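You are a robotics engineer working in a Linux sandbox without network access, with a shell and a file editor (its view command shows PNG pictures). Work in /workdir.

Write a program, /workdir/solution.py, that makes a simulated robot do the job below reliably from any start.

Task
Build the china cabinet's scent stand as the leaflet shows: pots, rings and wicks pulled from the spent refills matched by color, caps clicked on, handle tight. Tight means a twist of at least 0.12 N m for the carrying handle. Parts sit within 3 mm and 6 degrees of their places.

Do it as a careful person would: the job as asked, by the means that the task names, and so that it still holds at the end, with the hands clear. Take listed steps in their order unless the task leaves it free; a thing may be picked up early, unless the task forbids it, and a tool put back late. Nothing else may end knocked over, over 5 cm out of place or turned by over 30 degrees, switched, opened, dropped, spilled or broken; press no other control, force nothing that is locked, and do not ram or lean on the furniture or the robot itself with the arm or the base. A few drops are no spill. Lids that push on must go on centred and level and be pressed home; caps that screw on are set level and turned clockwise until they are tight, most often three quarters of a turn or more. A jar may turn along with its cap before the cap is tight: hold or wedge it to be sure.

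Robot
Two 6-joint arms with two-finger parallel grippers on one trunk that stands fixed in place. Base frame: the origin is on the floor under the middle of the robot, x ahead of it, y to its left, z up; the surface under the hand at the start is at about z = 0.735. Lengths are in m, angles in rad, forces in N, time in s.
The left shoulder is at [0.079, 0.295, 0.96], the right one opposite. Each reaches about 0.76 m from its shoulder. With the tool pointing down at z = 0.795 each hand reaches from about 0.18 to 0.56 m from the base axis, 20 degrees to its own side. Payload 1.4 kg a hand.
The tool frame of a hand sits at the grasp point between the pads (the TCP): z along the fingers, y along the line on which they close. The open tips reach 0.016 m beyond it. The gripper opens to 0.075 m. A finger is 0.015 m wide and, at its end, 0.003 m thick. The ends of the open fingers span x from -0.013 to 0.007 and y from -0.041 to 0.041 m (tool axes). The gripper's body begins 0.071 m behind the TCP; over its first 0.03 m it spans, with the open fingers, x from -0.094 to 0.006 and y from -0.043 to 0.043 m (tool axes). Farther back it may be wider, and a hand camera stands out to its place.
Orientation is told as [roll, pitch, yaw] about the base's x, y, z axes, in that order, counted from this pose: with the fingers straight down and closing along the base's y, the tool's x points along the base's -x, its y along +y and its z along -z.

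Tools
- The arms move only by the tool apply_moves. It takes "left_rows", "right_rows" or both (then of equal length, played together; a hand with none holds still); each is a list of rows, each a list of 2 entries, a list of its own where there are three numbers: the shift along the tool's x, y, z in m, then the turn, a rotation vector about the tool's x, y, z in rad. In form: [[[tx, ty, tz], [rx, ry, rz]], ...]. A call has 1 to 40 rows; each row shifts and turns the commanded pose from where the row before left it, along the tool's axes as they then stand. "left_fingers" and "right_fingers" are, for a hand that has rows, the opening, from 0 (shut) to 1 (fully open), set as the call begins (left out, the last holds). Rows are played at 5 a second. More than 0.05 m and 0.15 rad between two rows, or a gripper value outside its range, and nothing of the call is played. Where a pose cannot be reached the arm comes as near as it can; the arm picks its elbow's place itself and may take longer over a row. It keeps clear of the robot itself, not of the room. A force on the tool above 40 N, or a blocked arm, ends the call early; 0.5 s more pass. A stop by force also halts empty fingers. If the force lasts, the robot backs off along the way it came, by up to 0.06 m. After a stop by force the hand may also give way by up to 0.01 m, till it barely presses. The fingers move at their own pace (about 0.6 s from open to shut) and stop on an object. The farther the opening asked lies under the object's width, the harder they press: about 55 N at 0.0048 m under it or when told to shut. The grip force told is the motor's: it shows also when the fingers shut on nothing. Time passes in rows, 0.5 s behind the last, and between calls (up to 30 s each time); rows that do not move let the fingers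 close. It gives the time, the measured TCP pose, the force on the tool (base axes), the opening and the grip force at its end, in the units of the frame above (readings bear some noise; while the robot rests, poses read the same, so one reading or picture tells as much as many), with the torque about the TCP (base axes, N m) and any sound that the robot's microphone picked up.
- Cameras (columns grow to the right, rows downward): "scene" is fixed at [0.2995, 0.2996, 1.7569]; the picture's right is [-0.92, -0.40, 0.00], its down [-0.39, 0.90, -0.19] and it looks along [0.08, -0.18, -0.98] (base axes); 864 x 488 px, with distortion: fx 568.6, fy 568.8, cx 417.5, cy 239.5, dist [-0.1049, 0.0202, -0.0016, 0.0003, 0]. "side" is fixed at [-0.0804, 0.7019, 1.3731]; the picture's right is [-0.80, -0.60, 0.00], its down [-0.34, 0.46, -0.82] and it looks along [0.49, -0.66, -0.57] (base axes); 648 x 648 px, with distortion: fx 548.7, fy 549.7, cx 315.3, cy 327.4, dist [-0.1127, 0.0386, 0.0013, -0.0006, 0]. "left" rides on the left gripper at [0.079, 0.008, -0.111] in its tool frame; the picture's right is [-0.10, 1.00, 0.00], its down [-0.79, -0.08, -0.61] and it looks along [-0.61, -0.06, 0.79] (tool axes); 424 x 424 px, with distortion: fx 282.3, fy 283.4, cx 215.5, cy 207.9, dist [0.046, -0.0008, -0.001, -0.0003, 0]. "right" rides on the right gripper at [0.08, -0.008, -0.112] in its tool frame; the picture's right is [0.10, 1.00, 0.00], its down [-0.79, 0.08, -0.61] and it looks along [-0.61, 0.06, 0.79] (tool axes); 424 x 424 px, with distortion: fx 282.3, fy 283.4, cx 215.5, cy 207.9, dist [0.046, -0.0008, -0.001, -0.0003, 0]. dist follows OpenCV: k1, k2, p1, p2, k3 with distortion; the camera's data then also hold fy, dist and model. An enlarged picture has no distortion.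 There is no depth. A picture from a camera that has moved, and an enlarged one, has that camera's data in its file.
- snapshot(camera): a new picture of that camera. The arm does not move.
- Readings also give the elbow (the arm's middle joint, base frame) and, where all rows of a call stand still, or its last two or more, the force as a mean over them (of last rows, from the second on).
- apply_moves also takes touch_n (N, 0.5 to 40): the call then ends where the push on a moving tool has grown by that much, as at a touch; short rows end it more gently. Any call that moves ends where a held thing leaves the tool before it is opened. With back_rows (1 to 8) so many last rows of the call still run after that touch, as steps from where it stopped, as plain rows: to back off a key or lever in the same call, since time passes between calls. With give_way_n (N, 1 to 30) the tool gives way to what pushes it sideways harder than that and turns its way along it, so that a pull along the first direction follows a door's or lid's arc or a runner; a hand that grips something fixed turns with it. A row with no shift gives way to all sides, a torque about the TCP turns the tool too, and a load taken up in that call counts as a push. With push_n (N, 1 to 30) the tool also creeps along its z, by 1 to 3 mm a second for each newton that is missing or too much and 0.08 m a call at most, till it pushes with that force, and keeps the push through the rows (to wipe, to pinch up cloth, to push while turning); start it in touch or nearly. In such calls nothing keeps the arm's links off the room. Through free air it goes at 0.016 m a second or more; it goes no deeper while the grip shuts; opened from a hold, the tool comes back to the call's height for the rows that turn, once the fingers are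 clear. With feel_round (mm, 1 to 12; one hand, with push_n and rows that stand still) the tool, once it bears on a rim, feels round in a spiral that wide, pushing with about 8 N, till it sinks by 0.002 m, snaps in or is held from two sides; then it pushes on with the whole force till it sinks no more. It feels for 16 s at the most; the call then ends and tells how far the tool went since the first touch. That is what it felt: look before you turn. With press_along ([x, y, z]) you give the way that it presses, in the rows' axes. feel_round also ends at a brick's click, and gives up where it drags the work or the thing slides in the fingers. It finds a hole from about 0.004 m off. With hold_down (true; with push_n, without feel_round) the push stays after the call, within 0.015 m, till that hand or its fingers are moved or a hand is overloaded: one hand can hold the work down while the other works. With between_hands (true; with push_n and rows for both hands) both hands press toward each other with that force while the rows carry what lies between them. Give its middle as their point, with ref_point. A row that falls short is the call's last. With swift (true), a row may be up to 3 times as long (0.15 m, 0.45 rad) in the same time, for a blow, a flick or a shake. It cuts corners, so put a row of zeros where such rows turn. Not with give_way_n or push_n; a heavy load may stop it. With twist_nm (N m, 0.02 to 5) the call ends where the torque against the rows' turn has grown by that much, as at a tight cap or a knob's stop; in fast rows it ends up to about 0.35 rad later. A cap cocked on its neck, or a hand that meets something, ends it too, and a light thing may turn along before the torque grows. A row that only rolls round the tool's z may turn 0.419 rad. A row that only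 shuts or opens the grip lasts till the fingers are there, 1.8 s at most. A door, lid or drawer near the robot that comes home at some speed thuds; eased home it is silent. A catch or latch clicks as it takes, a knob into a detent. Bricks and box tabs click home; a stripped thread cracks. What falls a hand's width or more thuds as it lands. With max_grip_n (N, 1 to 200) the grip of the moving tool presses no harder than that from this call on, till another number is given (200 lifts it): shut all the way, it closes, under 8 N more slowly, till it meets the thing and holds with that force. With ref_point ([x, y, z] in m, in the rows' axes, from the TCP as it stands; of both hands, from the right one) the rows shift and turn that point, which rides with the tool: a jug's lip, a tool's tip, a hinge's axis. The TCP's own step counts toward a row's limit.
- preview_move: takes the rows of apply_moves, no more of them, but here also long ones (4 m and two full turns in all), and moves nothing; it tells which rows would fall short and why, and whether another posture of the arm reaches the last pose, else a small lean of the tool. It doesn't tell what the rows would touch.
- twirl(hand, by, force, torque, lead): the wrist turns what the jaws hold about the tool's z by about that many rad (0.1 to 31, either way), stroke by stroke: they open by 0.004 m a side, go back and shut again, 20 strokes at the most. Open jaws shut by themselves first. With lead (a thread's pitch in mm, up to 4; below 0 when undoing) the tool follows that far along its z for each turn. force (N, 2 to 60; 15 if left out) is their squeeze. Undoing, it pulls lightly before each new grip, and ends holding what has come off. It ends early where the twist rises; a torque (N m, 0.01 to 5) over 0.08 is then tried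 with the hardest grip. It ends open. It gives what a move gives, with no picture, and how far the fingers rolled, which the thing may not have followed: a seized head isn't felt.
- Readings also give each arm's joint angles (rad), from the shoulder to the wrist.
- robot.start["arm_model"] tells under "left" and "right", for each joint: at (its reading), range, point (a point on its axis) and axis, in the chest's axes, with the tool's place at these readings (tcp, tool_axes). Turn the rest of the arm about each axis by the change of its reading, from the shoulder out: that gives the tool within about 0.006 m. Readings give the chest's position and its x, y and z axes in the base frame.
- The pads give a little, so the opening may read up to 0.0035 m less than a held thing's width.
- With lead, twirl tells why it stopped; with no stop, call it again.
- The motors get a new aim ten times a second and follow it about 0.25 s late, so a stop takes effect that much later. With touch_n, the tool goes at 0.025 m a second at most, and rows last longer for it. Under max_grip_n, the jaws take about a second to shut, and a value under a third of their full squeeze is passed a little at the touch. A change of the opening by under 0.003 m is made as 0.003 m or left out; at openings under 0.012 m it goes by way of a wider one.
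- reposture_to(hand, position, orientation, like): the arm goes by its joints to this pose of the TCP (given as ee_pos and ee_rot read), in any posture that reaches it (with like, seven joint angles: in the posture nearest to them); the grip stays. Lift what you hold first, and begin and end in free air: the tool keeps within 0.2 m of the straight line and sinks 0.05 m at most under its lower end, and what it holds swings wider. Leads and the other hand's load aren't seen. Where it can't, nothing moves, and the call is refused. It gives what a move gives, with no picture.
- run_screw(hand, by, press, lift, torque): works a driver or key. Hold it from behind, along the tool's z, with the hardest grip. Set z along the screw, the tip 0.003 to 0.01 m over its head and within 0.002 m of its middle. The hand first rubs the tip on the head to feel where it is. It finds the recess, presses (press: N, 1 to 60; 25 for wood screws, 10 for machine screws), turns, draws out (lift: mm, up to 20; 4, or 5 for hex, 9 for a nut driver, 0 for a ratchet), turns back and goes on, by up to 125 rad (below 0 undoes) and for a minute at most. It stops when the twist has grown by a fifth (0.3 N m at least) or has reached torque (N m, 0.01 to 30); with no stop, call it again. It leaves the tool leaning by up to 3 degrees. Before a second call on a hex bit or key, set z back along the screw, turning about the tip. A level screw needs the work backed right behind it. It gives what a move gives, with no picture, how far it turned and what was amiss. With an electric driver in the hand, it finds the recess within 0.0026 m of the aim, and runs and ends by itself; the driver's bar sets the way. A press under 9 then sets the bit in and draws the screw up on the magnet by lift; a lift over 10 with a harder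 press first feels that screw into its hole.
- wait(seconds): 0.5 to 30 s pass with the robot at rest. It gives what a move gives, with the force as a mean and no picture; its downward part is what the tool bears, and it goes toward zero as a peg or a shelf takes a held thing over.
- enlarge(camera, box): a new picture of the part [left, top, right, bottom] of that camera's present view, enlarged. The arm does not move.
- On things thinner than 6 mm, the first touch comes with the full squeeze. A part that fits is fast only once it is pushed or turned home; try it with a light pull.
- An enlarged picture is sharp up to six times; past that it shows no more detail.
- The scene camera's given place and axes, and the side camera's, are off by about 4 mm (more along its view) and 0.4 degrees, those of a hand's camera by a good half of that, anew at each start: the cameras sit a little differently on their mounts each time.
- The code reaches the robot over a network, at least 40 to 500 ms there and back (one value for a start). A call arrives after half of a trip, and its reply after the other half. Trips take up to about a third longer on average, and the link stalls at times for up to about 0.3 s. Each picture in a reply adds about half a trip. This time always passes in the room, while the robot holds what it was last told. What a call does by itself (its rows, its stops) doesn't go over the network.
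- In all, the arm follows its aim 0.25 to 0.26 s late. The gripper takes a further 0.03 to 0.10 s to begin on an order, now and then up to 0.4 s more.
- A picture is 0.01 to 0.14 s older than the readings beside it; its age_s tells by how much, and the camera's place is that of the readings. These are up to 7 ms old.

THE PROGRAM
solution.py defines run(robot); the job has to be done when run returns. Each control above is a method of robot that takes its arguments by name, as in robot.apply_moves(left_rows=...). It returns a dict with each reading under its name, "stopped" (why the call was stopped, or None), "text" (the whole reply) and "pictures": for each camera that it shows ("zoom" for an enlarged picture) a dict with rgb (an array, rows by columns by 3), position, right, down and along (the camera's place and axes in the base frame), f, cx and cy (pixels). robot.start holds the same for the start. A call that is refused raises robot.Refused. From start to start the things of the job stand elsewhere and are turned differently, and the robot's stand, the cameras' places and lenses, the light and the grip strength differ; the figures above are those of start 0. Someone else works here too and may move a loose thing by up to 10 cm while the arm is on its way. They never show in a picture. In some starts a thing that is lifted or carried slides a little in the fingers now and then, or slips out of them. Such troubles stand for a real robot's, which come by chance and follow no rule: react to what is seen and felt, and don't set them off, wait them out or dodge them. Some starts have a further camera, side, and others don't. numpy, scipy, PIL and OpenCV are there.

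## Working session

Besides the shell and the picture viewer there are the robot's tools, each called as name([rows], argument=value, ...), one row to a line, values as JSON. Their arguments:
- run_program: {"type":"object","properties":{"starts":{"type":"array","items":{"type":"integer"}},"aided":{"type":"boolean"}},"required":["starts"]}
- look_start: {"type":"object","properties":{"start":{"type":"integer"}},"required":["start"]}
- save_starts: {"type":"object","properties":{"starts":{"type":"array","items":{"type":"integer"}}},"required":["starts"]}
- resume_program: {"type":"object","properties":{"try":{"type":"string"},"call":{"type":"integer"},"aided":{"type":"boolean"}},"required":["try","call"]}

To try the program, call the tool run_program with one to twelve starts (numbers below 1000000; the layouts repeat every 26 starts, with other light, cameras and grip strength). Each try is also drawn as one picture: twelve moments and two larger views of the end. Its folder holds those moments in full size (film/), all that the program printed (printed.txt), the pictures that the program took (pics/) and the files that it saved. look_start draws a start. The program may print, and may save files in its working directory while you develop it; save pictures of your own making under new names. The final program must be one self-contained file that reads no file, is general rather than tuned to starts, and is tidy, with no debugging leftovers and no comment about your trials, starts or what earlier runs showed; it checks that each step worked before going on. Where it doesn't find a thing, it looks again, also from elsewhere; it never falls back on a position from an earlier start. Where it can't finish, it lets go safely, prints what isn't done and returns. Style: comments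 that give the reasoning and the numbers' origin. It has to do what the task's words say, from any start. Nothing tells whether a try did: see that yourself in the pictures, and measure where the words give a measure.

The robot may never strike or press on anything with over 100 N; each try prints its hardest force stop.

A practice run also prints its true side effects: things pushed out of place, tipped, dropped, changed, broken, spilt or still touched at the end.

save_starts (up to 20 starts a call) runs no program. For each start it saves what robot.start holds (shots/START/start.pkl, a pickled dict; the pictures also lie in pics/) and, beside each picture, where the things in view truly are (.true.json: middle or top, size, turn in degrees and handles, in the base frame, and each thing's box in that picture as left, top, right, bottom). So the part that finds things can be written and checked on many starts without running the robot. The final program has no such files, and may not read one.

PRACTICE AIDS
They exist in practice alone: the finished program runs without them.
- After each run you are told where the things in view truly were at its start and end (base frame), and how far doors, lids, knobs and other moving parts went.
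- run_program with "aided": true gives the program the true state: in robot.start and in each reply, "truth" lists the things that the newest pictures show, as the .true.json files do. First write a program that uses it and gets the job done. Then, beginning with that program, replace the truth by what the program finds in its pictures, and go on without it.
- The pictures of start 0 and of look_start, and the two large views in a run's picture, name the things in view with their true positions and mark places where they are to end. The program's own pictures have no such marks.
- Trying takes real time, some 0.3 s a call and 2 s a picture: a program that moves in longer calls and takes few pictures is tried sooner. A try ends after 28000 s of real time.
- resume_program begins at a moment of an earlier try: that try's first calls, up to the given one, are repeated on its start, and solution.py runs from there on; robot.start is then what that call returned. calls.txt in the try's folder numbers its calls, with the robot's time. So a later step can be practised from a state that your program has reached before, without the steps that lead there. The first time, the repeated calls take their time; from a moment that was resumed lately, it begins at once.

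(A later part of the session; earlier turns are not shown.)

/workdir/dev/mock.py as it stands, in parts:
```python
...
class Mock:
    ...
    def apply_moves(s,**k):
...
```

```bash
cd /workdir && du -sh runs/023* && ls runs/023* && head -150 runs/023*/printed.txt
```

```text
1.8G	runs/023_start5
calls.txt
film
film.png
pics
printed.txt
solution.py
[  19 t     0 r   51] cal left 6 err deg [ 0.2 -0.8 -0.  -2.1 -0.9  1.1] shift [-8.1  8.2  2. ]
[  32 t     0 r   72] cal right 6 err deg [-0.1 -0.3 -0.1  0.4 -0.6 -4.1] shift [ 4.2 12.5  0.7]
[  38 t     0 r   83] survey loose 13 built 0 missing []
[  41 t     0 r   95]   close left yellow pot  score 0.85 share 0.82/212 moved [ 1.5 -1.4  2.6] [-0.3  0.2  0. ] est-true [ 1.9 11.   2.8] tilt 0.3/0 yaw 59/162.0
[  46 t   101 r  101] clasp left yellow pot lean 20 w 0.0409
[  49 t     0 r  111]   stand left moved [0.4 0.2 0.2]
[  50 t     0 r  112]   close left yellow pot held score 0.89 share 0.83/186 moved [0.2 0.1 0.9] [-0.4 -0.  -0. ] est-true [ 0.1 11.7  1.2] tilt 0.4/1 yaw 34/-161.0
[  52 t     0 r  116]   stand left moved [ 0.4  0.5 -0.2]
[  56 t   114 r  123] above left yellow pot lean 20 miss [ 0.4 -0.1 12.3]
[  60 t   118 r  131] lowered yellow pot height 0.9 miss [0.8 0.6]
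[  63 t     0 r  136]   stand left moved [-0.3  0.1 -0.1]
[  64 t     0 r  137]   close left yellow pot  score 0.84 share 0.68/215 moved [-0.3 -0.   1.3] [0.1 0.  0. ] est-true [-0.5 12.   1.4] tilt 0.1/0 yaw -83/-161.0
[  64 t     0 r  137] left yellow pot off seat [-0.3 -0.   1.3]
[  70 t     0 r  152] survey loose 12 built 1 missing []
[  73 t     0 r  161]   close left purple pot  score 0.86 share 0.82/211 moved [-1.4  0.8  1.1] [ 0.1 -0.1  0. ] est-true [-1.2 11.4  1.2] tilt 0.2/0 yaw -150/101.0
[  79 t   149 r  170] clasp left purple pot lean 20 w 0.0418
[  82 t     0 r  179]   stand left moved [-1.9 -1.6 -0.9]
[  83 t     0 r  181]   close left purple pot held score 0.88 share 0.80/192 moved [0.  0.1 0.4] [-0.   0.2 -0. ] est-true [-0.3 11.8  0.4] tilt 0.5/1 yaw -1/94.0
[  85 t     0 r  184]   stand left moved [-0.2 -0.1  0.4]
[  86 t   158 r  186] above left purple pot lean 20 miss [ 0.  -0.4 12.7]
[  90 t   162 r  193] lowered purple pot height 1.4 miss [ 0.1 -0.8]
[  93 t     0 r  198]   stand left moved [ 0.4  0.4 -0.7]
[  94 t     0 r  199]   close left purple pot  score 0.83 share 0.73/214 moved [1.1 0.3 0.9] [-0.3 -0.   0. ] est-true [-0.2 12.3  1. ] tilt 0.3/0 yaw 98/94.0
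[  94 t     0 r  199] left purple pot off seat [1.1 0.1 0.9]
[ 100 t     0 r  214] survey loose 11 built 2 missing []
[ 103 t     0 r  224]   close right red pot  score 0.78 share 0.76/207 moved [-2.4  1.5  0.4] [0.4 0.  0. ] est-true [-1.4 13.9  0.5] tilt 0.4/0 yaw -85/-84.0
[ 109 t   195 r  231] clasp right red pot lean 10 w 0.0418
[ 112 t     0 r  240]   stand right moved [ 1.  -2.1 -0.6]
[ 113 t     0 r  242]   close right red pot held score 0.83 share 0.78/186 moved [-0.9 -1.1  0.3] [-0.4 -0.5  0.1] est-true [ 0.2 12.3  0.9] tilt 1.0/1 yaw 131/-97.0
[ 115 t     0 r  246]   stand right moved [-2.   0.7 -2.4]
[ 121 t   210 r  255] above right red pot lean 10 miss [ 1.3  1.1 14. ]
[ 125 t   214 r  262] lowered red pot height -1.5 miss [-0.5 -0.4]
[ 128 t     0 r  266]   stand right moved [0.7 0.2 2.4]
[ 129 t     0 r  267]   close right red pot  score 0.84 share 0.78/207 moved [0.5 0.1 0.6] [0.2 0.  0. ] est-true [-0.7 12.2  0.8] tilt 0.3/0 yaw -79/-97.0
[ 129 t     0 r  267] left red pot off seat [0.5 0.3 0.6]
[ 135 t     0 r  283] survey loose 10 built 3 missing []
[ 138 t     0 r  294]   close left green pot  score 0.83 share 0.80/205 moved [-2.4  1.4  0.2] [0.1 0.1 0. ] est-true [-1.  12.2  0.4] tilt 0.1/0 yaw -47/146.0
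[ 141 t   244 r  299] clasp left green pot lean 10 w 0.0414
[ 144 t     0 r  309]   stand left moved [-0.4  0.2 -0.3]
[ 145 t     0 r  310]   close left green pot held score 0.85 share 0.82/184 moved [ 1.4 -1.   1.4] [ 0.  -0.1 -0. ] est-true [-0.2 11.6  0.1] tilt 0.5/1 yaw -138/133.0
[ 147 t     0 r  314]   stand left moved [-0.5  0.5 -1.6]
[ 150 t   256 r  319] above left green pot lean 10 miss [-0.3  0.4 12. ]
[ 154 t   260 r  326] lowered green pot height 0.6 miss [-0.3 -0.8]
[ 157 t     0 r  330]   stand left moved [ 0.1 -0.4  1. ]
[ 158 t     0 r  331]   close left green pot  score 0.81 share 0.80/207 moved [ 0.8 -0.2  0.7] [-0.2 -0.4  0. ] est-true [-0.5 11.9  0.9] tilt 0.4/0 yaw 151/134.0
[ 158 t     0 r  331] left green pot off seat [ 1.  -0.3  0.7]
[ 164 t     0 r  346] survey loose 9 built 4 missing []
[ 167 t     0 r  355]   close left yellow refill  score 0.90 share 0.77/108 moved [-4.2  4.3  3.2] [ 0.6 -0.7  0. ] est-true [-3.7 15.2  3.2] tilt 0.9/0 yaw -136/-99.0
[ 171 t   287 r  360] clasp left yellow refill lean 20 w 0.0055
[ 173 t     0 r  362]   close left yellow refill held score 0.94 share 0.79/71 moved [ 0.5  0.4 -0.1] [ 0.  -0.7 -0.1] est-true [-3.3 15.1  2.4] tilt 0.4/1 yaw -120/-99.0
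[ 175 t     0 r  366]   close left yellow refill held score 0.94 share 0.72/71 moved [ 0.1 -0.4 -0.5] [-0.6 -0.2  0. ] est-true [-1.4 14.4  1.7] tilt 15.1/14 yaw 105/-174.0
[ 178 t     0 r  373]   close right yellow refill  score 0.94 share 0.72/75 moved [-0.9 -6.1  0.8] [-0.5 -0.5  0.1] est-true [-2.3  8.4  2.5] tilt 15.7/14 yaw 107/-174.0
[ 182 t   308 r  381] clasp right yellow refill lean 75 w 0.0399
[ 183 t   311 r  390] pull ['heard: pop'] w 0.0053
[ 186 t     0 r  408]   stand left moved [-1.6 -1.7  1.6]
[ 187 t     0 r  410]   close left yellow wick held score 0.95 share 0.97/65 moved [ 1.  -0.4 -0.8] [-0.1  0.6 -0. ] est-true [-1.6 13.5  2. ] tilt 0.9/3 yaw 26/-135.0
[ 189 t     0 r  414]   stand left moved [-0.2  0.5 -0. ]
[ 193 t   326 r  423] above left yellow wick lean 19 miss [-0.1  0.2 56.5]
[ 197 t   330 r  433] lowered yellow wick height 45.5 miss [-0.  -0.3]
[ 203 t     0 r  458]   stand left moved [ 1.   1.4 -1.1]
[ 204 t     0 r  460]   close left yellow wick  score 0.92 share 0.86/42 moved [-0.4  0.8  0.1] [-0.1 -0.1  0. ] est-true [-1.5 12.8  0.1] tilt 0.2/0 yaw 153/-138.0
[ 204 t     0 r  460] left yellow wick off seat [-0.3  0.7  0.1]
[ 208 t     0 r  475]   close right yellow empty refill held score 0.90 share 0.81/26 moved [-0.6  2.2  1.5] [-0.8  0.1 -0.1] est-true [-3.  10.2  3.6] tilt 16.0/14 yaw 104/-176.0
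[ 210 t     0 r  478]   close left yellow empty refill  score 0.91 share 0.79/71 moved [ 2.7  4.4 -1.4] [-0.8  0.  -0.1] est-true [-0.4 14.6  2.3] tilt 16.8/14 yaw 103/-176.0
[ 213 t   353 r  486] clasp left yellow empty refill lean 36 w 0.0189
[ 217 t     0 r  500]   close left yellow empty refill held score 0.86 share 0.83/65 moved [-0.   0.4  0.7] [0.5 0.6 0. ] est-true [-3.5 16.6  2. ] tilt 0.9/3 yaw -25/-102.0
[ 221 t   367 r  513] down left yellow empty refill [0.3664 0.2934 0.743 ]
[ 228 t     0 r  531] survey loose 9 built 5 missing []
[ 231 t     0 r  540]   close right purple refill  score 0.88 share 0.69/106 moved [-3.9 -2.1  1.3] [ 0.2 -1.1 -0. ] est-true [-2.4 10.8  1.3] tilt 1.1/0 yaw -171/-93.0
[ 235 t   395 r  545] clasp right purple refill lean 20 w 0.0053
[ 237 t     0 r  549]   close right purple refill held score 0.88 share 0.64/70 moved [-2.2 -1.   1.6] [ 0.6 -1.1  0. ] est-true [-3.  10.2  2.8] tilt 1.7/1 yaw -161/-93.0
[ 239 t     0 r  557]   close right purple refill held score 0.95 share 0.74/73 moved [ 0.1 -1.1  0.7] [-1.   0.1  0.1] est-true [-1.   9.3  3. ] tilt 13.6/12 yaw -89/-27.0
[ 242 t     0 r  568]   close left purple refill  score 0.96 share 0.71/66 moved [ 1.   4.1 -0.6] [-0.6  0.1  0. ] est-true [-0.  13.4  2.4] tilt 13.0/12 yaw -88/-27.0
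[ 246 t   415 r  576] clasp left purple refill lean 76 w 0.0398
[ 247 t   419 r  585] pull ['heard: pop'] w 0.0054
[ 250 t     0 r  601]   stand right moved [-1.8  1.1  0.1]
[ 251 t     0 r  603]   close right purple wick held score 0.93 share 0.97/62 moved [ 1.2  1.  -0.3] [ 0.1 -0.1 -0.1] est-true [-2.7 11.2  2.5] tilt 0.5/1 yaw -134/-79.0
[ 253 t     0 r  607]   stand right moved [-0.3  0.8  0. ]
[ 259 t   436 r  619] above right purple wick lean 19 miss [-0.1  0.4 57. ]
[ 263 t   440 r  628] lowered purple wick height 41.6 miss [-0.3 -0.9]
[ 269 t     0 r  644]   stand right moved [ 0.8 -0.6 -0.5]
[ 270 t     0 r  645]   close right purple wick  score 0.85 share 0.85/40 moved [-1.1 -0.3 -0.8] [ 0.8 -0.4  0. ] est-true [-1.4 11.7 -0.8] tilt 0.9/0 yaw -116/-89.0
[ 270 t     0 r  645] left purple wick off seat [-0.8  0.3 -0.8]
[ 274 t     0 r  661]   close left purple empty refill held score 0.97 share 0.79/33 moved [ 0.4 -0.5  0.9] [-2.3 -0.2 -0. ] est-true [-1.4 11.5  2.5] tilt 11.6/13 yaw -86/-26.0
[ 276 t     0 r  664]   close right purple empty refill  score 0.95 share 0.64/58 moved [ 0.5 -0.4 -0.9] [ 4.  -0.9 -0.2] est-true [-0.9 11.1  1.6] tilt 15.6/13 yaw -90/-26.0
[ 281 t   464 r  676] clasp right purple empty refill lean 34 w 0.019
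[ 285 t     0 r  690]   close right purple empty refill held score 0.73 share 0.61/64 moved [-1.3 -0.6 -0. ] [ 1.  -0.7  0. ] est-true [-0.6 10.2  1.3] tilt 1.3/3 yaw -107/-90.0
[ 289 t   478 r  701] down right purple empty refill [ 0.3658 -0.1734  0.743 ]
[ 296 t     0 r  722] survey loose 9 built 6 missing []
[ 299 t     0 r  731]   close left red refill  score 0.90 share 0.70/108 moved [-3.   5.4  2. ] [ 0.9 -1.5  0. ] est-true [-3.  14.5  2. ] tilt 1.7/0 yaw -149/-87.0
[ 303 t   507 r  736] clasp left red refill lean 20 w 0.0055
[ 305 t     0 r  741]   close left red refill held score 0.93 share 0.83/72 moved [ 0.3  0.4 -0.2] [-0.1  1.4 -0. ] est-true [-3.8 16.   1.6] tilt 0.6/1 yaw 4/-88.0
[ 307 t     0 r  749]   close left red refill held score 0.96 share 0.76/70 moved [-0.2  1.8  0.8] [-1.1  0.1 -0.1] est-true [-2.2 16.1  2.9] tilt 15.8/14 yaw 103/-175.0
[ 310 t     0 r  760]   close right red refill  score 0.94 share 0.77/66 moved [-0.5 -6.  -1.1] [ 0.1 -0.   0. ] est-true [-2.7 10.   1.8] tilt 15.7/14 yaw 103/-175.0
[ 314 t   528 r  768] clasp right red refill lean 74 w 0.0399
[ 315 t   532 r  776] pull ['heard: pop'] w 0.0054
[ 318 t     0 r  793]   stand left moved [ 0.   0.3 -0.3]
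[ 319 t     0 r  795]   close left red wick held score 0.93 share 0.95/63 moved [ 1.1 -1.  -0.8] [0.6 0.7 0. ] est-true [-2.5 14.   2.4] tilt 0.7/2 yaw -52/-158.0
[ 321 t     0 r  800]   stand left moved [-0.7 -0.1 -0.6]
[ 326 t   547 r  810] above left red wick lean 20 miss [ 0.3  0.1 56.5]
[ 330 t   551 r  819] lowered red wick height 43.2 miss [0.3 0.7]
[ 336 t     0 r  843]   stand left moved [0.1 0.6 0.2]
[ 337 t     0 r  845]   close left red wick  score 0.89 share 0.88/40 moved [ 0.2  0.9 -0.8] [-0.1 -0.4  0. ] est-true [-1.  12.  -0.8] tilt 0.5/0 yaw 162/-159.0
[ 337 t     0 r  845] left red wick off seat [ 0.5  0.8 -0.8]
[ 341 t     0 r  860]   close right red empty refill held score 0.94 share 0.89/28 moved [-0.2  1.4  0.9] [ 0.9  0.3 -0. ] est-true [-1.  10.9  4. ] tilt 14.7/15 yaw 102/-176.0
[ 343 t     0 r  864]   close left red empty refill  score 0.93 share 0.77/70 moved [-0.9  2.8 -1.9] [-2.4 -0.3 -0. ] est-true [-0.8 13.7  2.1] tilt 17.1/15 yaw 101/-176.0
[ 349 t   577 r  871] clasp left red empty refill lean 36 w 0.0191
[ 353 t     0 r  883]   close left red empty refill held score 0.84 share 0.74/66 moved [-2.1 -0.   0.3] [-0.1  0.5  0.1] est-true [-3.8 15.9  1.7] tilt 0.5/2 yaw -2/-89.0
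[ 357 t   592 r  894] down left red empty refill [0.4409 0.3873 0.743 ]
[ 364 t     0 r  912] survey loose 9 built 7 missing []
[ 367 t     0 r  921]   close right green refill  score 0.87 share 0.73/106 moved [-2.8 -4.5  1.3] [ 0.6 -1.7  0. ] est-true [-2.8 11.1  1.3] tilt 1.8/0 yaw -161/-81.0
[ 370 t   619 r  925] clasp right green refill lean 20 w 0.0056
[ 372 t     0 r  929]   close right green refill held score 0.90 share 0.74/70 moved [-0.3 -0.2 -1. ] [0.4 0.7 0. ] est-true [-2.2 10.2  0.5] tilt 0.7/1 yaw -118/-81.0
[ 374 t     0 r  937]   close right green refill held score 0.93 share 0.69/70 moved [-0.1 -0.1 -0.1] [ 1.4 -0.4 -0.1] est-true [-1.5 10.9  0.6] tilt 15.9/13 yaw -92/-4.0
[ 377 t     0 r  948]   close left green refill  score 0.95 share 0.77/66 moved [-0.4  1.6  0.6] [-0.8 -0.  -0. ] est-true [-1.9 12.6  1.2] tilt 15.0/13 yaw -92/-4.0
[ 383 t   642 r  959] clasp left green refill lean 74 w 0.0404
[ 384 t   646 r  966] pull ['heard: pop'] w 0.0055
[ 387 t     0 r  978]   stand right moved [ 0.7 -0.5  0.5]
[ 388 t     0 r  980]   close right green wick held score 0.84 share 0.89/66 moved [ 0.7  0.9 -0.7] [-0.9  0.9 -0. ] est-true [-2.  11.3 -0.2] tilt 1.0/3 yaw 45/-47.0
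[ 390 t     0 r  984]   stand right moved [-0.1 -0.3 -0.4]
[ 396 t   662 r  995] above right green wick lean 19 miss [ 0.2  0.8 57.5]
[ 400 t   667 r 1002] lowered green wick height 43.1 miss [0.4 0.8]
[ 406 t     0 r 1018]   stand right moved [-1.5  1.1 -0.4]
[ 407 t     0 r 1019]   close right green wick  score 0.91 share 0.90/40 moved [-0.2  0.3 -2. ] [ 0.3 -0.   0. ] est-true [-0.5 12.4 -2. ] tilt 0.3/0 yaw -92/-47.0
[ 407 t     0 r 1019] left green wick off seat [-0.2  0.5 -2. ]
[ 411 t     0 r 1032]   close left green empty refill held score 0.96 share 0.67/36 moved [ 0.2 -0.7  0.9] [-1.4 -0.6 -0.2] est-true [-2.3 11.1  2.7] tilt 14.8/13 yaw -92/-4.0
[ 413 t     0 r 1036]   close right green empty refill  score 0.91 share 0.74/58 moved [ 0.8 -1.6 -0.5] [0.6 0.2 0.1] est-true [-1.5  9.5  2.3] tilt 15.4/13 yaw -91/-4.0
[ 419 t   692 r 1047] clasp right green empty refill lean 33 w 0.0192
[ 423 t     0 r 1060]   close right green empty refill held score 0.80 share 0.65/65 moved [ 0.7  0.2 -1.9] [ 0.2  1.8 -0. ] est-true [-3.5 10.  -0.4] tilt 2.2/2 yaw -3/-89.0
[ 427 t   706 r 1071] down right green empty refill [ 0.4396 -0.2667  0.743 ]
[ 434 t     0 r 1089] survey loose 9 built 8 missing []
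[ 437 t     0 r 1099]   close left cap  score 0.80 share 0.76/68 moved [ 0.3  2.6 -2.1] [-0.4 -0.1 -2. ] est-true [-1.4 13.8 -1.6] tilt 90.4/90 yaw 103/-168.0
[ 443 t   738 r 1109] clasp left cap lean 38 w 0.0311
[ 446 t     0 r 1124]   close left cap held score 0.83 share 0.79/47 moved [3.  0.5 0.4] [ 0.3 -1.1 -0.1] est-true [ 0.9 12.3  0.8] tilt 0.8/2 yaw -160/175.0
[ 450 t   753 r 1135] down left cap [0.4529 0.2132 0.743 ]
[ 456 t     0 r 1146] survey loose 9 built 8 missing []
[ 459 t     0 r 1152]   close left cap  score 0.75 share 0.67/52 moved [ 1.9 -0.4 -6.4] [ 0.  -0.5 -0. ] est-true [ 1.7 11.6 -6.4] tilt 0.5/0 yaw -177/176.0
[ 465 t   778 r 1169] clasp left cap lean 10 w 0.0314
[ 468 t     0 r 1180]   stand left moved [-0.7 -0.4  0.4]
[ 469 t     0 r 1182]   close left cap held score 0.63 share 0.57/30 moved [ 1.1 -0.1  1.8] [-0.9  3.   0.1] est-true [ 1.4 11.6 -3.7] tilt 3.2/0 yaw 25/168.0
[ 471 t     0 r 1186]   stand left moved [ 0.8  1.2 -0.2]
[ 477 t   792 r 1197] above left cap lean 12 miss [ 1.4  0.  16.3]
[ 481 t   796 r 1207] lowered cap height -1.3 miss [0.8 0.1]
[ 482 t   798 r 1213] press 8.0 lag [-15.   6. -26.] F [-2.4  1.9  9.7] False
[ 483 t   800 r 1218] press 12.0 lag [-20.   9. -37.] F [-1.   1.5 13.2] True
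[ 487 t     0 r 1233]   stand left moved [-0.4 -0.7 -0.2]
[ 488 t     0 r 1234]   close left yellow cap  score 0.74 share 0.64/36 moved [ 1.1 -1.5 -3.1] [-0.8  1.2  0. ] est-true [ 1.9 10.5 -3.8] tilt 1.4/0 yaw 34/168.0
[ 488 t     0 r 1234] left yellow cap off seat [ 0.7 -1.8 -3.1]
[ 494 t     0 r 1248] survey loose 8 built 9 missing []
[ 497 t     0 r 1258]   close right cap  score 0.73 share 0.78/59 moved [-0.3 -3.9 -1.2] [-0.3  0.7 -3. ] est-true [-2.9 12.1 -0.7] tilt 89.2/90 yaw -153/123.0
```

```bash
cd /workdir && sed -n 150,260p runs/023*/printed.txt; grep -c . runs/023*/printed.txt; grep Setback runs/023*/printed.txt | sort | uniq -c
```

```text
[ 497 t     0 r 1258]   close right cap  score 0.73 share 0.78/59 moved [-0.3 -3.9 -1.2] [-0.3  0.7 -3. ] est-true [-2.9 12.1 -0.7] tilt 89.2/90 yaw -153/123.0
[ 500 t   829 r 1263] clasp right cap lean 10 w 0.0
Setback: the fingers shut to 0.0 mm on the cap.
[ 509 t     0 r 1281] survey loose 8 built 9 missing []
[ 512 t     0 r 1294]   close right cap  score 0.75 share 0.39/100 moved [ 1.1 -1.  -2.3] [ 0.8 -0.5 -0.4] est-true [-0.5 12.2 -1.8] tilt 89.0/90 yaw 60/157.0
[ 517 t   860 r 1301] clasp right cap lean 10 w 0.0316
[ 523 t   872 r 1323] down right cap [ 0.4001 -0.0732  0.7593]
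[ 529 t     0 r 1338] survey loose 8 built 9 missing []
[ 532 t     0 r 1352]   close right cap  score 0.76 share 0.46/93 moved [-1.  -2.5 -2. ] [ 0.5  0.8 -3.3] est-true [-1.4 12.2 -1.5] tilt 91.0/90 yaw -33/54.0
[ 536 t   899 r 1358] clasp right cap lean 10 w 0.0312
[ 542 t   908 r 1374] down right cap [ 0.4024 -0.0717  0.76  ]
[ 548 t     0 r 1388] survey loose 8 built 9 missing []
[ 551 t     0 r 1404]   close right cap  score 0.74 share 0.38/100 moved [-0.5 -2.1 -3.3] [-0.7 -1.2 -1. ] est-true [ 0.9 12.7 -2.8] tilt 88.6/90 yaw -31/53.0
[ 557 t   937 r 1413] clasp right cap lean 10 w 0.031
[ 563 t   946 r 1431] down right cap [ 0.4013 -0.0712  0.7589]
[ 569 t     0 r 1446] survey loose 8 built 9 missing []
[ 572 t     0 r 1460]   close right cap  score 0.77 share 0.48/93 moved [-0.8 -2.2 -4.4] [0.7 0.8 1.5] est-true [-0.3 11.5 -3.9] tilt 91.0/90 yaw -43/51.0
[ 577 t   974 r 1467] clasp right cap lean 10 w 0.0309
[ 583 t   984 r 1482] down right cap [ 0.3998 -0.0731  0.76  ]
[ 589 t     0 r 1496] survey loose 8 built 9 missing []
[ 592 t     0 r 1510]   close right cap  score 0.79 share 0.54/94 moved [-2.8 -1.6 -0.4] [0.7 1.2 1.1] est-true [-1.3 12.1  0.1] tilt 91.3/90 yaw -29/60.0
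[ 597 t  1011 r 1516] clasp right cap lean 10 w 0.0308
[ 603 t  1020 r 1530] down right cap [ 0.4021 -0.0716  0.7601]
[ 609 t     0 r 1544] survey loose 8 built 9 missing []
[ 612 t     0 r 1557]   close right cap  score 0.79 share 0.52/93 moved [-1.2 -1.5 -1.7] [2.3 2.4 1.9] est-true [-1.7 12.3 -1.2] tilt 93.3/90 yaw -43/48.0
[ 616 t  1046 r 1563] clasp right cap lean 10 w 0.031
[ 622 t  1056 r 1579] down right cap [ 0.4018 -0.0723  0.7608]
[ 628 t     0 r 1593] survey loose 8 built 9 missing []
[ 631 t     0 r 1605]   close right cap  score 0.80 share 0.56/94 moved [-1.8 -1.9 -1.8] [ 1.5  2.5 -0.3] est-true [-1.4 11.9 -1.3] tilt 92.9/90 yaw -30/59.0
[ 636 t  1082 r 1613] clasp right cap lean 10 w 0.0307
[ 642 t  1092 r 1630] down right cap [ 0.4017 -0.0714  0.7606]
[ 648 t     0 r 1643] survey loose 8 built 9 missing []
[ 651 t     0 r 1657]   close left cap  score 0.75 share 0.48/91 moved [-1.9 -5.4  0.8] [1.  1.  0.5] est-true [-2.3  9.3  1.3] tilt 91.4/90 yaw -44/49.0
[ 657 t  1122 r 1666] clasp left cap lean 24 w 0.0309
[ 663 t  1137 r 1689] down left cap [0.4737 0.2559 0.7603]
[ 669 t     0 r 1699] survey loose 8 built 9 missing []
[ 672 t     0 r 1705]   close left cap  score 0.80 share 0.58/93 moved [-0.4  1.7 -0.2] [-1.9  0.7 -4. ] est-true [-1.8 13.7  0.3] tilt 92.1/90 yaw 71/161.0
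[ 676 t  1161 r 1708] clasp left cap lean 10 w 0.0314
[ 682 t  1170 r 1716] down left cap [0.4393 0.1954 0.7603]
[ 688 t     0 r 1726] survey loose 8 built 9 missing []
[ 691 t     0 r 1733]   close left cap  score 0.84 share 0.64/94 moved [ 0.3  2.5 -0.5] [ 0.1 -0.1 -0.4] est-true [-0.7 13.4  0. ] tilt 89.9/90 yaw 60/150.0
[ 694 t  1194 r 1739] clasp left cap lean 10 w 0.0314
[ 700 t  1203 r 1753] down left cap [0.4402 0.1953 0.7595]
[ 706 t     0 r 1766] survey loose 8 built 9 missing []
[ 709 t     0 r 1777]   close left cap  score 0.84 share 0.65/93 moved [-0.6  0.7 -0.7] [-2.1  1.2 -0.6] est-true [-1.7 12.7 -0.2] tilt 92.5/90 yaw 59/149.0
[ 715 t  1229 r 1786] clasp left cap lean 10 w 0.0311
[ 721 t  1238 r 1800] down left cap [0.4372 0.1966 0.7605]
[ 727 t     0 r 1814] survey loose 8 built 9 missing []
[ 730 t     0 r 1824]   close left cap  score 0.86 share 0.59/93 moved [-0.1  2.5 -0.8] [-2.2  1.2  0.3] est-true [-1.  13.4 -0.3] tilt 92.5/90 yaw 60/150.0
[ 733 t  1260 r 1828] clasp left cap lean 10 w 0.0315
[ 739 t  1269 r 1842] down left cap [0.4399 0.1952 0.7604]
[ 745 t     0 r 1856] survey loose 8 built 9 missing []
[ 748 t     0 r 1867]   close left cap  score 0.81 share 0.57/93 moved [ 0.5  3.1 -1.2] [ 0.3 -0.2 -0.1] est-true [-0.6 14.1 -0.7] tilt 89.6/90 yaw 60/150.0
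[ 754 t  1296 r 1874] clasp left cap lean 10 w 0.0307
[ 760 t  1306 r 1888] down left cap [0.4375 0.1969 0.7594]
[ 766 t     0 r 1902] survey loose 8 built 9 missing []
[ 769 t     0 r 1914]   close left cap  score 0.80 share 0.60/93 moved [ 0.5  2.7 -0.7] [ 0.4 -0.2 -0.6] est-true [-0.4 13.6 -0.2] tilt 89.5/90 yaw 59/149.0
[ 773 t  1330 r 1919] clasp left cap lean 10 w 0.0307
[ 779 t  1339 r 1934] down left cap [0.4394 0.1966 0.7593]
[ 785 t     0 r 1948] survey loose 8 built 9 missing []
[ 788 t     0 r 1959]   close left cap  score 0.82 share 0.48/93 moved [ 0.1  3.1 -0.8] [ 0.5 -0.3  0.7] est-true [-0.9 14.1 -0.3] tilt 89.4/90 yaw 61/150.0
[ 791 t  1363 r 1964] clasp left cap lean 10 w 0.0308
[ 797 t  1372 r 1978] down left cap [0.4393 0.1963 0.7594]
[ 803 t     0 r 1992] survey loose 8 built 9 missing []
[ 806 t     0 r 2003]   close left cap  score 0.80 share 0.60/93 moved [ 3.2  4.8 -6. ] [ 0.  -0.  -0.4] est-true [ 1.1 15.7 -5.5] tilt 90.0/90 yaw 60/148.0
[ 811 t  1397 r 2010] clasp left cap lean 10 w 0.0308
[ 817 t  1406 r 2024] down left cap [0.438  0.1964 0.7596]
[ 823 t     0 r 2037] survey loose 8 built 9 missing []
[ 826 t     0 r 2049]   close left cap  score 0.82 share 0.65/94 moved [-0.4  1.8 -0.4] [-2.   1.2 -1.1] est-true [-1.3 12.8  0.1] tilt 92.4/90 yaw 59/149.0
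[ 832 t  1433 r 2056] clasp left cap lean 10 w 0.0309
[ 838 t  1442 r 2069] down left cap [0.4381 0.1964 0.7604]
[ 844 t     0 r 2083] survey loose 8 built 9 missing []
[ 847 t     0 r 2094]   close left cap  score 0.83 share 0.57/94 moved [-1.5  1.3 -0.2] [-1.6  1.5  1.5] est-true [-1.5 13.3  0.3] tilt 92.2/90 yaw 46/137.0
[ 850 t  1466 r 2100] clasp left cap lean 10 w 0.0307
[ 856 t  1475 r 2114] down left cap [0.4331 0.2003 0.7604]
[ 862 t     0 r 2128] survey loose 8 built 9 missing []
[ 865 t     0 r 2139]   close left cap  score 0.80 share 0.46/94 moved [ 1.6  3.1 -5.3] [-0.   0.   0.3] est-true [ 0.6 16.1 -4.8] tilt 90.0/90 yaw 45/136.0
[ 871 t  1502 r 2146] clasp left cap lean 10 w 0.0308
[ 877 t  1511 r 2156] down left cap [0.4348 0.1994 0.7596]
[ 883 t     0 r 2167] survey loose 8 built 9 missing []
[ 886 t     0 r 2174]   close left cap  score 0.81 share 0.53/94 moved [-1.1  2.  -0.5] [-1.7  1.6  1.4] est-true [-1.1 13.  -0. ] tilt 92.3/90 yaw 46/136.0
[ 889 t  1534 r 2177] clasp left cap lean 10 w 0.0307
[ 895 t  1543 r 2194] down left cap [0.435  0.1996 0.7606]
[ 901 t     0 r 2208] survey loose 8 built 9 missing []
[ 904 t     0 r 2219]   close left cap  score 0.80 share 0.59/94 moved [ 0.1  1.  -0.6] [ 1.1 -1.   1. ] est-true [-2.  13.  -0.1] tilt 88.5/90 yaw 46/135.0
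[ 908 t  1568 r 2226] clasp left cap lean 10 w 0.0308
[ 914 t  1577 r 2242] down left cap [0.4339 0.1998 0.7592]
[ 920 t     0 r 2256] survey loose 8 built 9 missing []
[ 923 t     0 r 2268]   close left cap  score 0.78 share 0.58/93 moved [ 0.3  1.2 -0.7] [-0.6  0.6  2.5] est-true [-1.7 13.2 -0.2] tilt 90.8/90 yaw 48/137.0
[ 928 t  1603 r 2275] clasp left cap lean 10 w 0.0307
[ 934 t  1612 r 2288] down left cap [0.4345 0.1998 0.7599]
[ 940 t     0 r 2302] survey loose 8 built 9 missing []
[ 943 t     0 r 2313]   close left cap  score 0.81 share 0.57/94 moved [-0.9  1.7 -0.6] [-0.8  0.8 -0. ] est-true [-1.9 12.7 -0.1] tilt 91.2/90 yaw 45/135.0
[ 946 t  1636 r 2319] clasp left cap lean 10 w 0.0308
[ 952 t  1645 r 2333] down left cap [0.433  0.1998 0.7601]
[ 958 t     0 r 2348] survey loose 8 built 9 missing []
[ 961 t     0 r 2360]   close left cap  score 0.79 share 0.62/93 moved [ 1.3  1.9 -0.2] [ 0.2 -0.1  2.9] est-true [-0.7 13.8  0.3] tilt 89.8/90 yaw 48/138.0
[ 967 t  1672 r 2368] clasp left cap lean 10 w 0.0307
[ 973 t  1681 r 2381] down left cap [0.4355 0.1998 0.7594]
[ 979 t     0 r 2395] survey loose 8 built 9 missing []
[ 982 t     0 r 2407]   close left cap  score 0.81 share 0.53/94 moved [-0.9  1.4 -0.9] [-1.5  1.5  0.4] est-true [-0.9 13.4 -0.4] tilt 92.1/90 yaw 45/134.0
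[ 985 t  1706 r 2413] clasp left cap lean 10 w 0.0307
[ 991 t  1714 r 2425] down left cap [0.4341 0.2006 0.7606]
[ 997 t     0 r 2437] survey loose 8 built 9 missing []
[1000 t     0 r 2446]   close left cap  score 0.81 share 0.57/94 moved [-0.2  1.6 -1. ] [ 0.6 -0.6  0.8] est-true [-0.2 13.5 -0.5] tilt 89.2/90 yaw 46/137.0
[1006 t  1742 r 2453] clasp left cap lean 10 w 0.0307
[1012 t  1751 r 2468] down left cap [0.4333 0.1989 0.7593]
[1018 t     0 r 2483] survey loose 8 built 9 missing []
[1021 t     0 r 2495]   close left cap  score 0.83 share 0.60/94 moved [-0.8  1.3 -1.2] [-2.   1.9  1.4] est-true [-0.8 13.3 -0.7] tilt 92.8/90 yaw 46/137.0
[1025 t  1776 r 2501] clasp left cap lean 10 w 0.0308
[1031 t  1785 r 2515] down left cap [0.4347 0.2    0.7606]
2547
      1 Setback: the fingers shut to 0.0 mm on the cap.
      1 Setback: the left arm stopped: stopped in row 4 (left hand): the held thing left the tool; the commanded pose is now the measured one.
```

```bash
cd /workdir && ls runs/023*/pics | head -20; ls runs/023*/pics | wc -l; head -60 runs/023*/calls.txt | cut -c1-200; nproc; ps aux --sort=-%cpu | head -5
```

```text
000_left.json
000_left.png
000_right.json
000_right.png
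000_scene.json
000_scene.png
000_side.json
000_side.png
004_scene.json
004_scene.png
005_zoom.json
005_zoom.png
006_zoom.json
006_zoom.png
007_zoom.json
007_zoom.png
008_zoom.json
008_zoom.png
011_left.json
011_left.png
7502
1 2.9 s apply_moves
2 6.1 s apply_moves
3 6.4 s snapshot
4 6.9 s enlarge
5 7.4 s enlarge
6 7.8 s enlarge
7 8.3 s enlarge
8 25.9 s apply_moves
9 26.2 s snapshot
10 29.4 s apply_moves
11 29.8 s snapshot
12 32.4 s apply_moves
13 32.7 s snapshot
14 36.9 s apply_moves
15 37.2 s snapshot
16 40.7 s apply_moves
17 41.0 s snapshot
18 43.6 s apply_moves
19 44.0 s snapshot
20 50.4 s apply_moves
21 55.3 s apply_moves
22 55.6 s snapshot
23 58.6 s apply_moves
24 59.0 s snapshot
25 61.6 s apply_moves
26 61.9 s snapshot
27 66.1 s apply_moves
28 66.4 s snapshot
29 69.9 s apply_moves
30 70.2 s snapshot
31 72.8 s apply_moves
32 73.1 s snapshot
33 77.8 s apply_moves
34 78.1 s snapshot
35 78.5 s enlarge
36 79.0 s enlarge
37 79.5 s enlarge
38 80.0 s enlarge
39 88.4 s apply_moves
40 94.1 s apply_moves
41 94.4 s enlarge
42 96.0 s apply_moves
43 97.5 s apply_moves
44 98.5 s apply_moves
45 99.5 s apply_moves
46 101.2 s apply_moves
47 102.8 s apply_moves
48 106.4 s apply_moves
49 106.7 s snapshot
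50 107.3 s enlarge
51 108.9 s apply_moves
52 109.2 s snapshot
53 110.5 s apply_moves
54 111.5 s apply_moves
55 112.5 s apply_moves
56 113.6 s apply_moves
57 114.6 s apply_moves
58 115.6 s apply_moves
59 116.6 s apply_moves
60 117.6 s apply_moves
2
USER       PID %CPU %MEM    VSZ   RSS TTY      STAT START   TIME COMMAND
root         1  0.2  0.3  65448 13360 ?        S<Ll Dec27   1:59 /process_api --firecracker-init --addr 0.0.0.0:2024 --max-ws-buffer-size 32768 --block-local-connections --log-vsock-port 5002 --control-vsock-port 5001 --listen-vsock-port 2024 --tcp-readiness-only --auth-required
root      5293  0.1  0.0      0     0 ?        I    09:40   0:00 [kdamond.0]
root      5181  0.0  0.0      0     0 ?        I    08:53   0:00 [kworker/1:2-virtio_vsock]
```

```bash
cd /workdir && python3 - <<'E'
import glob,os
for f in glob.glob('runs/023*/pics/*'):
    if int(os.path.basename(f).split('_')[0])>1000: os.remove(f)
E
cp solution.py /tmp/sol023.py
cat > solution.py <<'E'
import time,os
def run(robot):
    t=time.time()
    for i in range(2): robot.apply_moves(left_rows=[[[0,0,0.0005*(-1)**i],[0,0,0]]]*40)
    print(round(t%10000,1),round(time.time()%10000,1),os.getpid(),os.cpu_count())
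E
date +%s | tail -c 5
```

```text
0932
```

run_program(starts=[0,1,2,3,4,5], aided=true)

```text
start 0: the program ran to its end; ended at 18 s after 2 calls; force stops 0; side effects: none; picture: runs/024_start0/film.png
truly, at the start (base frame, m): yellow scent pot middle [0.294, -0.001, 0.773], turned -42.0 degrees; yellow wick middle [0.365, 0.382, 0.788], turned -99.0 degrees; purple scent pot middle [0.35, 0.292, 0.773], turned -90.0 degrees; purple wick middle [0.365, -0.088, 0.788], turned -93.0 degrees; red scent pot middle [0.404, 0.016, 0.773], turned -54.0 degrees; red wick middle [0.44, 0.477, 0.788], turned -87.0 degrees; green scent pot middle [0.417, 0.305, 0.773], turned 102.0 degrees; green wick middle [0.44, -0.183, 0.788], turned -81.0 degrees; pierced cap middle [0.497, 0.281, 0.759], turned 100.0 degrees; pierced cap middle [0.505, -0.007, 0.759], turned -8.0 degrees; pierced cap middle [0.541, 0.37, 0.759], turned -106.0 degrees; pierced cap middle [0.476, -0.076, 0.759], turned 26.0 degrees; carrying handle middle [0.565, 0.147, 0.808], turned 0.0 degrees; marble scent stand middle [0.43, 0.147, 0.758], turned -90.0 degrees; lemon refill bottle middle [0.365, 0.382, 0.773], turned -99.0 degrees; lilac refill bottle middle [0.365, -0.088, 0.773], turned -93.0 degrees
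truly, at the end (base frame, m): yellow scent pot middle [0.294, -0.001, 0.773], turned -42.0 degrees; yellow wick middle [0.365, 0.382, 0.788], turned -99.0 degrees; purple scent pot middle [0.35, 0.292, 0.773], turned -90.0 degrees; purple wick middle [0.365, -0.088, 0.788], turned -93.0 degrees; red scent pot middle [0.404, 0.016, 0.773], turned -54.0 degrees; red wick middle [0.44, 0.477, 0.788], turned -87.0 degrees; green scent pot middle [0.417, 0.305, 0.773], turned 102.0 degrees; green wick middle [0.44, -0.183, 0.788], turned -81.0 degrees; pierced cap middle [0.497, 0.281, 0.759], turned 100.0 degrees; pierced cap middle [0.505, -0.007, 0.759], turned -8.0 degrees; pierced cap middle [0.541, 0.37, 0.759], turned -106.0 degrees; pierced cap middle [0.476, -0.076, 0.759], turned 26.0 degrees; carrying handle middle [0.565, 0.147, 0.808], turned 0.0 degrees; marble scent stand middle [0.43, 0.147, 0.758], turned -90.0 degrees; lemon refill bottle middle [0.365, 0.382, 0.773], turned -99.0 degrees; lilac refill bottle middle [0.365, -0.088, 0.773], turned -93.0 degrees
975.2 986.5 5382 2

start 1: the program ran to its end; ended at 18 s after 2 calls; force stops 0; side effects: none; picture: runs/024_start1/film.png
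truly, at the start (base frame, m): yellow scent pot middle [0.33, -0.066, 0.773], turned 96.0 degrees; yellow wick middle [0.365, 0.332, 0.788], turned -99.0 degrees; purple scent pot middle [0.315, 0.22, 0.773], turned -9.0 degrees; purple wick middle [0.365, -0.138, 0.788], turned -93.0 degrees; red scent pot middle [0.481, -0.059, 0.773], turned -56.0 degrees; red wick middle [0.44, 0.427, 0.788], turned -87.0 degrees; green scent pot middle [0.41, 0.246, 0.773], turned 2.0 degrees; green wick middle [0.44, -0.233, 0.788], turned -81.0 degrees; pierced cap middle [0.524, 0.226, 0.759], turned 46.0 degrees; pierced cap middle [0.573, 0.023, 0.759], turned -27.0 degrees; pierced cap middle [0.496, 0.289, 0.759], turned 0.0 degrees; pierced cap middle [0.574, -0.09, 0.759], turned 27.0 degrees; carrying handle middle [0.565, 0.097, 0.808], turned 0.0 degrees; lemon refill bottle middle [0.365, 0.332, 0.773], turned -99.0 degrees; marble scent stand middle [0.43, 0.097, 0.758], turned -90.0 degrees; pine refill bottle middle [0.44, -0.233, 0.773], turned -81.0 degrees
truly, at the end (base frame, m): yellow scent pot middle [0.33, -0.066, 0.773], turned 96.0 degrees; yellow wick middle [0.365, 0.332, 0.788], turned -99.0 degrees; purple scent pot middle [0.315, 0.22, 0.773], turned -9.0 degrees; purple wick middle [0.365, -0.138, 0.788], turned -93.0 degrees; red scent pot middle [0.481, -0.059, 0.773], turned -56.0 degrees; red wick middle [0.44, 0.427, 0.788], turned -87.0 degrees; green scent pot middle [0.41, 0.246, 0.773], turned 2.0 degrees; green wick middle [0.44, -0.233, 0.788], turned -81.0 degrees; pierced cap middle [0.524, 0.226, 0.759], turned 46.0 degrees; pierced cap middle [0.573, 0.023, 0.759], turned -27.0 degrees; pierced cap middle [0.496, 0.289,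 0.759], turned 0.0 degrees; pierced cap middle [0.574, -0.09, 0.759], turned 27.0 degrees; carrying handle middle [0.565, 0.097, 0.808], turned 0.0 degrees; lemon refill bottle middle [0.365, 0.332, 0.773], turned -99.0 degrees; marble scent stand middle [0.43, 0.097, 0.758], turned -90.0 degrees; pine refill bottle middle [0.44, -0.233, 0.773], turned -81.0 degrees
976.8 988.8 5398 2

start 2: the program ran to its end; ended at 17 s after 2 calls; force stops 0; side effects: none; picture: runs/024_start2/film.png
truly, at the start (base frame, m): yellow scent pot middle [0.372, -0.186, 0.773], turned -166.0 degrees; yellow wick middle [0.365, 0.182, 0.788], turned -99.0 degrees; purple scent pot middle [0.358, 0.083, 0.773], turned 73.0 degrees; purple wick middle [0.365, -0.288, 0.788], turned -93.0 degrees; red scent pot middle [0.435, -0.198, 0.773], turned -90.0 degrees; red wick middle [0.44, 0.277, 0.788], turned -87.0 degrees; green scent pot middle [0.438, 0.073, 0.773], turned -18.0 degrees; green wick middle [0.44, -0.383, 0.788], turned -81.0 degrees; pierced cap middle [0.47, 0.136, 0.759], turned -96.0 degrees; pierced cap middle [0.635, -0.127, 0.751], turned 95.0 degrees; pierced cap middle [0.576, 0.176, 0.759], turned -105.0 degrees; pierced cap middle [0.596, -0.265, 0.759], turned 174.0 degrees; carrying handle middle [0.565, -0.053, 0.808], turned 0.0 degrees; lilac refill bottle middle [0.365, -0.288, 0.773], turned -93.0 degrees; pine refill bottle middle [0.44, -0.383, 0.773], turned -81.0 degrees; cherry refill bottle middle [0.44, 0.277, 0.773], turned -87.0 degrees
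truly, at the end (base frame, m): yellow scent pot middle [0.372, -0.186, 0.773], turned -166.0 degrees; yellow wick middle [0.365, 0.182, 0.788], turned -99.0 degrees; purple scent pot middle [0.358, 0.083, 0.773], turned 73.0 degrees; purple wick middle [0.365, -0.288, 0.788], turned -93.0 degrees; red scent pot middle [0.435, -0.198, 0.773], turned -90.0 degrees; red wick middle [0.44, 0.277, 0.788], turned -87.0 degrees; green scent pot middle [0.438, 0.073, 0.773], turned -18.0 degrees; green wick middle [0.44, -0.383, 0.788], turned -81.0 degrees; pierced cap middle [0.47, 0.136, 0.759], turned -96.0 degrees; pierced cap middle [0.635, -0.127, 0.751], turned 95.0 degrees; pierced cap middle [0.576, 0.176, 0.759], turned -105.0 degrees; pierced cap middle [0.596, -0.265, 0.759], turned 174.0 degrees; carrying handle middle [0.565, -0.053, 0.808], turned 0.0 degrees; lilac refill bottle middle [0.365, -0.288, 0.773], turned -93.0 degrees; pine refill bottle middle [0.44, -0.383, 0.773], turned -81.0 degrees; cherry refill bottle middle [0.44, 0.277, 0.773], turned -87.0 degrees
977.2 989.1 5406 2

start 3: the program ran to its end; ended at 17 s after 2 calls; force stops 0; side effects: none; picture: runs/024_start3/film.png
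truly, at the start (base frame, m): yellow scent pot middle [0.302, -0.106, 0.773], turned 21.0 degrees; yellow wick middle [0.365, 0.282, 0.788], turned -99.0 degrees; purple scent pot middle [0.334, 0.217, 0.773], turned 163.0 degrees; purple wick middle [0.365, -0.188, 0.788], turned -93.0 degrees; red scent pot middle [0.416, -0.08, 0.773], turned -4.0 degrees; red wick middle [0.44, 0.377, 0.788], turned -87.0 degrees; green scent pot middle [0.412, 0.165, 0.773], turned -172.0 degrees; green wick middle [0.44, -0.283, 0.788], turned -81.0 degrees; pierced cap middle [0.578, 0.201, 0.759], turned -76.0 degrees; pierced cap middle [0.54, -0.054, 0.759], turned 157.0 degrees; pierced cap middle [0.489, 0.239, 0.759], turned -86.0 degrees; pierced cap middle [0.579, -0.19, 0.759], turned 61.0 degrees; carrying handle middle [0.565, 0.047, 0.808], turned 0.0 degrees; lilac refill bottle middle [0.365, -0.188, 0.773], turned -93.0 degrees; marble scent stand middle [0.43, 0.047, 0.758], turned -90.0 degrees; lemon refill bottle middle [0.365, 0.282, 0.773], turned -99.0 degrees
truly, at the end (base frame, m): yellow scent pot middle [0.302, -0.106, 0.773], turned 21.0 degrees; yellow wick middle [0.365, 0.282, 0.788], turned -99.0 degrees; purple scent pot middle [0.334, 0.217, 0.773], turned 163.0 degrees; purple wick middle [0.365, -0.188, 0.788], turned -93.0 degrees; red scent pot middle [0.416, -0.08, 0.773], turned -4.0 degrees; red wick middle [0.44, 0.377, 0.788], turned -87.0 degrees; green scent pot middle [0.412, 0.165, 0.773], turned -172.0 degrees; green wick middle [0.44, -0.283, 0.788], turned -81.0 degrees; pierced cap middle [0.578, 0.201, 0.759], turned -76.0 degrees; pierced cap middle [0.54, -0.054, 0.759], turned 157.0 degrees; pierced cap middle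 [0.489, 0.239, 0.759], turned -86.0 degrees; pierced cap middle [0.579, -0.19, 0.759], turned 61.0 degrees; carrying handle middle [0.565, 0.047, 0.808], turned 0.0 degrees; lilac refill bottle middle [0.365, -0.188, 0.773], turned -93.0 degrees; marble scent stand middle [0.43, 0.047, 0.758], turned -90.0 degrees; lemon refill bottle middle [0.365, 0.282, 0.773], turned -99.0 degrees
994.6 1006.1 5428 2

start 4: the program ran to its end; ended at 18 s after 2 calls; force stops 0; side effects: none; picture: runs/024_start4/film.png
truly, at the start (base frame, m): yellow scent pot middle [0.347, -0.167, 0.773], turned -90.0 degrees; yellow wick middle [0.365, 0.232, 0.788], turned -99.0 degrees; purple scent pot middle [0.35, 0.142, 0.773], turned -90.0 degrees; purple wick middle [0.365, -0.238, 0.788], turned -93.0 degrees; red scent pot middle [0.498, -0.141, 0.773], turned -35.0 degrees; red wick middle [0.44, 0.327, 0.788], turned -87.0 degrees; green scent pot middle [0.475, 0.125, 0.773], turned 172.0 degrees; green wick middle [0.44, -0.333, 0.788], turned -81.0 degrees; pierced cap middle [0.545, 0.127, 0.764], turned 0.0 degrees; pierced cap middle [0.561, -0.058, 0.759], turned -113.0 degrees; pierced cap middle [0.645, 0.126, 0.751], turned -42.0 degrees; pierced cap middle [0.524, -0.216, 0.759], turned -69.0 degrees; carrying handle middle [0.565, -0.003, 0.808], turned 0.0 degrees; lemon refill bottle middle [0.365, 0.232, 0.773], turned -99.0 degrees; lilac refill bottle middle [0.365, -0.238, 0.773], turned -93.0 degrees; marble scent stand middle [0.43, -0.003, 0.758], turned -90.0 degrees
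truly, at the end (base frame, m): yellow scent pot middle [0.347, -0.167, 0.773], turned -90.0 degrees; yellow wick middle [0.365, 0.232, 0.788], turned -99.0 degrees; purple scent pot middle [0.35, 0.142, 0.773], turned -90.0 degrees; purple wick middle [0.365, -0.238, 0.788], turned -93.0 degrees; red scent pot middle [0.498, -0.141, 0.773], turned -35.0 degrees; red wick middle [0.44, 0.327, 0.788], turned -87.0 degrees; green scent pot middle [0.475, 0.125, 0.773], turned 172.0 degrees; green wick middle [0.44, -0.333, 0.788], turned -81.0 degrees; pierced cap middle [0.545, 0.127, 0.764], turned 0.0 degrees; pierced cap middle [0.561, -0.058, 0.759], turned -113.0 degrees; pierced cap middle [0.645, 0.126, 0.751], turned -42.0 degrees; pierced cap middle [0.524, -0.216, 0.759], turned -69.0 degrees; carrying handle middle [0.565, -0.003, 0.808], turned 0.0 degrees; lemon refill bottle middle [0.365, 0.232, 0.773], turned -99.0 degrees; lilac refill bottle middle [0.365, -0.238, 0.773], turned -93.0 degrees; marble scent stand middle [0.43, -0.003, 0.758], turned -90.0 degrees
998.1 1010.4 5458 2

start 5: the program ran to its end; ended at 18 s after 2 calls; force stops 0; side effects: none; picture: runs/024_start5/film.png
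truly, at the start (base frame, m): yellow scent pot middle [0.368, -0.119, 0.773], turned 162.0 degrees; yellow wick middle [0.365, 0.282, 0.788], turned -99.0 degrees; purple scent pot middle [0.337, 0.189, 0.773], turned 101.0 degrees; purple wick middle [0.365, -0.188, 0.788], turned -93.0 degrees; red scent pot middle [0.473, -0.069, 0.773], turned -84.0 degrees; red wick middle [0.44, 0.377, 0.788], turned -87.0 degrees; green scent pot middle [0.434, 0.17, 0.773], turned 146.0 degrees; green wick middle [0.44, -0.283, 0.788], turned -81.0 degrees; pierced cap middle [0.497, 0.189, 0.759], turned 103.0 degrees; pierced cap middle [0.606, -0.034, 0.759], turned 100.0 degrees; pierced cap middle [0.58, 0.276, 0.759], turned 156.0 degrees; pierced cap middle [0.552, -0.176, 0.759], turned -153.0 degrees; carrying handle middle [0.565, 0.047, 0.808], turned 0.0 degrees; lilac refill bottle middle [0.365, -0.188, 0.773], turned -93.0 degrees; cherry refill bottle middle [0.44, 0.377, 0.773], turned -87.0 degrees; lemon refill bottle middle [0.365, 0.282, 0.773], turned -99.0 degrees
truly, at the end (base frame, m): yellow scent pot middle [0.368, -0.119, 0.773], turned 162.0 degrees; yellow wick middle [0.365, 0.282, 0.788], turned -99.0 degrees; purple scent pot middle [0.337, 0.189, 0.773], turned 101.0 degrees; purple wick middle [0.365, -0.188, 0.788], turned -93.0 degrees; red scent pot middle [0.473, -0.069, 0.773], turned -84.0 degrees; red wick middle [0.44, 0.377, 0.788], turned -87.0 degrees; green scent pot middle [0.434, 0.17, 0.773], turned 146.0 degrees; green wick middle [0.44, -0.283, 0.788], turned -81.0 degrees; pierced cap middle [0.497, 0.189, 0.759], turned 103.0 degrees; pierced cap middle [0.606, -0.034, 0.759], turned 100.0 degrees; pierced cap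 middle [0.58, 0.276, 0.759], turned 156.0 degrees; pierced cap middle [0.552, -0.176, 0.759], turned -153.0 degrees; carrying handle middle [0.565, 0.047, 0.808], turned 0.0 degrees; lilac refill bottle middle [0.365, -0.188, 0.773], turned -93.0 degrees; cherry refill bottle middle [0.44, 0.377, 0.773], turned -87.0 degrees; lemon refill bottle middle [0.365, 0.282, 0.773], turned -99.0 degrees
976.3 988.2 5390 2
```

```bash
cd /workdir && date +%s | tail -c 5; cat runs/024*/printed.txt
```

```text
1016
975.2 986.5 5382 2
976.8 988.8 5398 2
977.2 989.1 5406 2
994.6 1006.1 5428 2
998.1 1010.4 5458 2
976.3 988.2 5390 2
```

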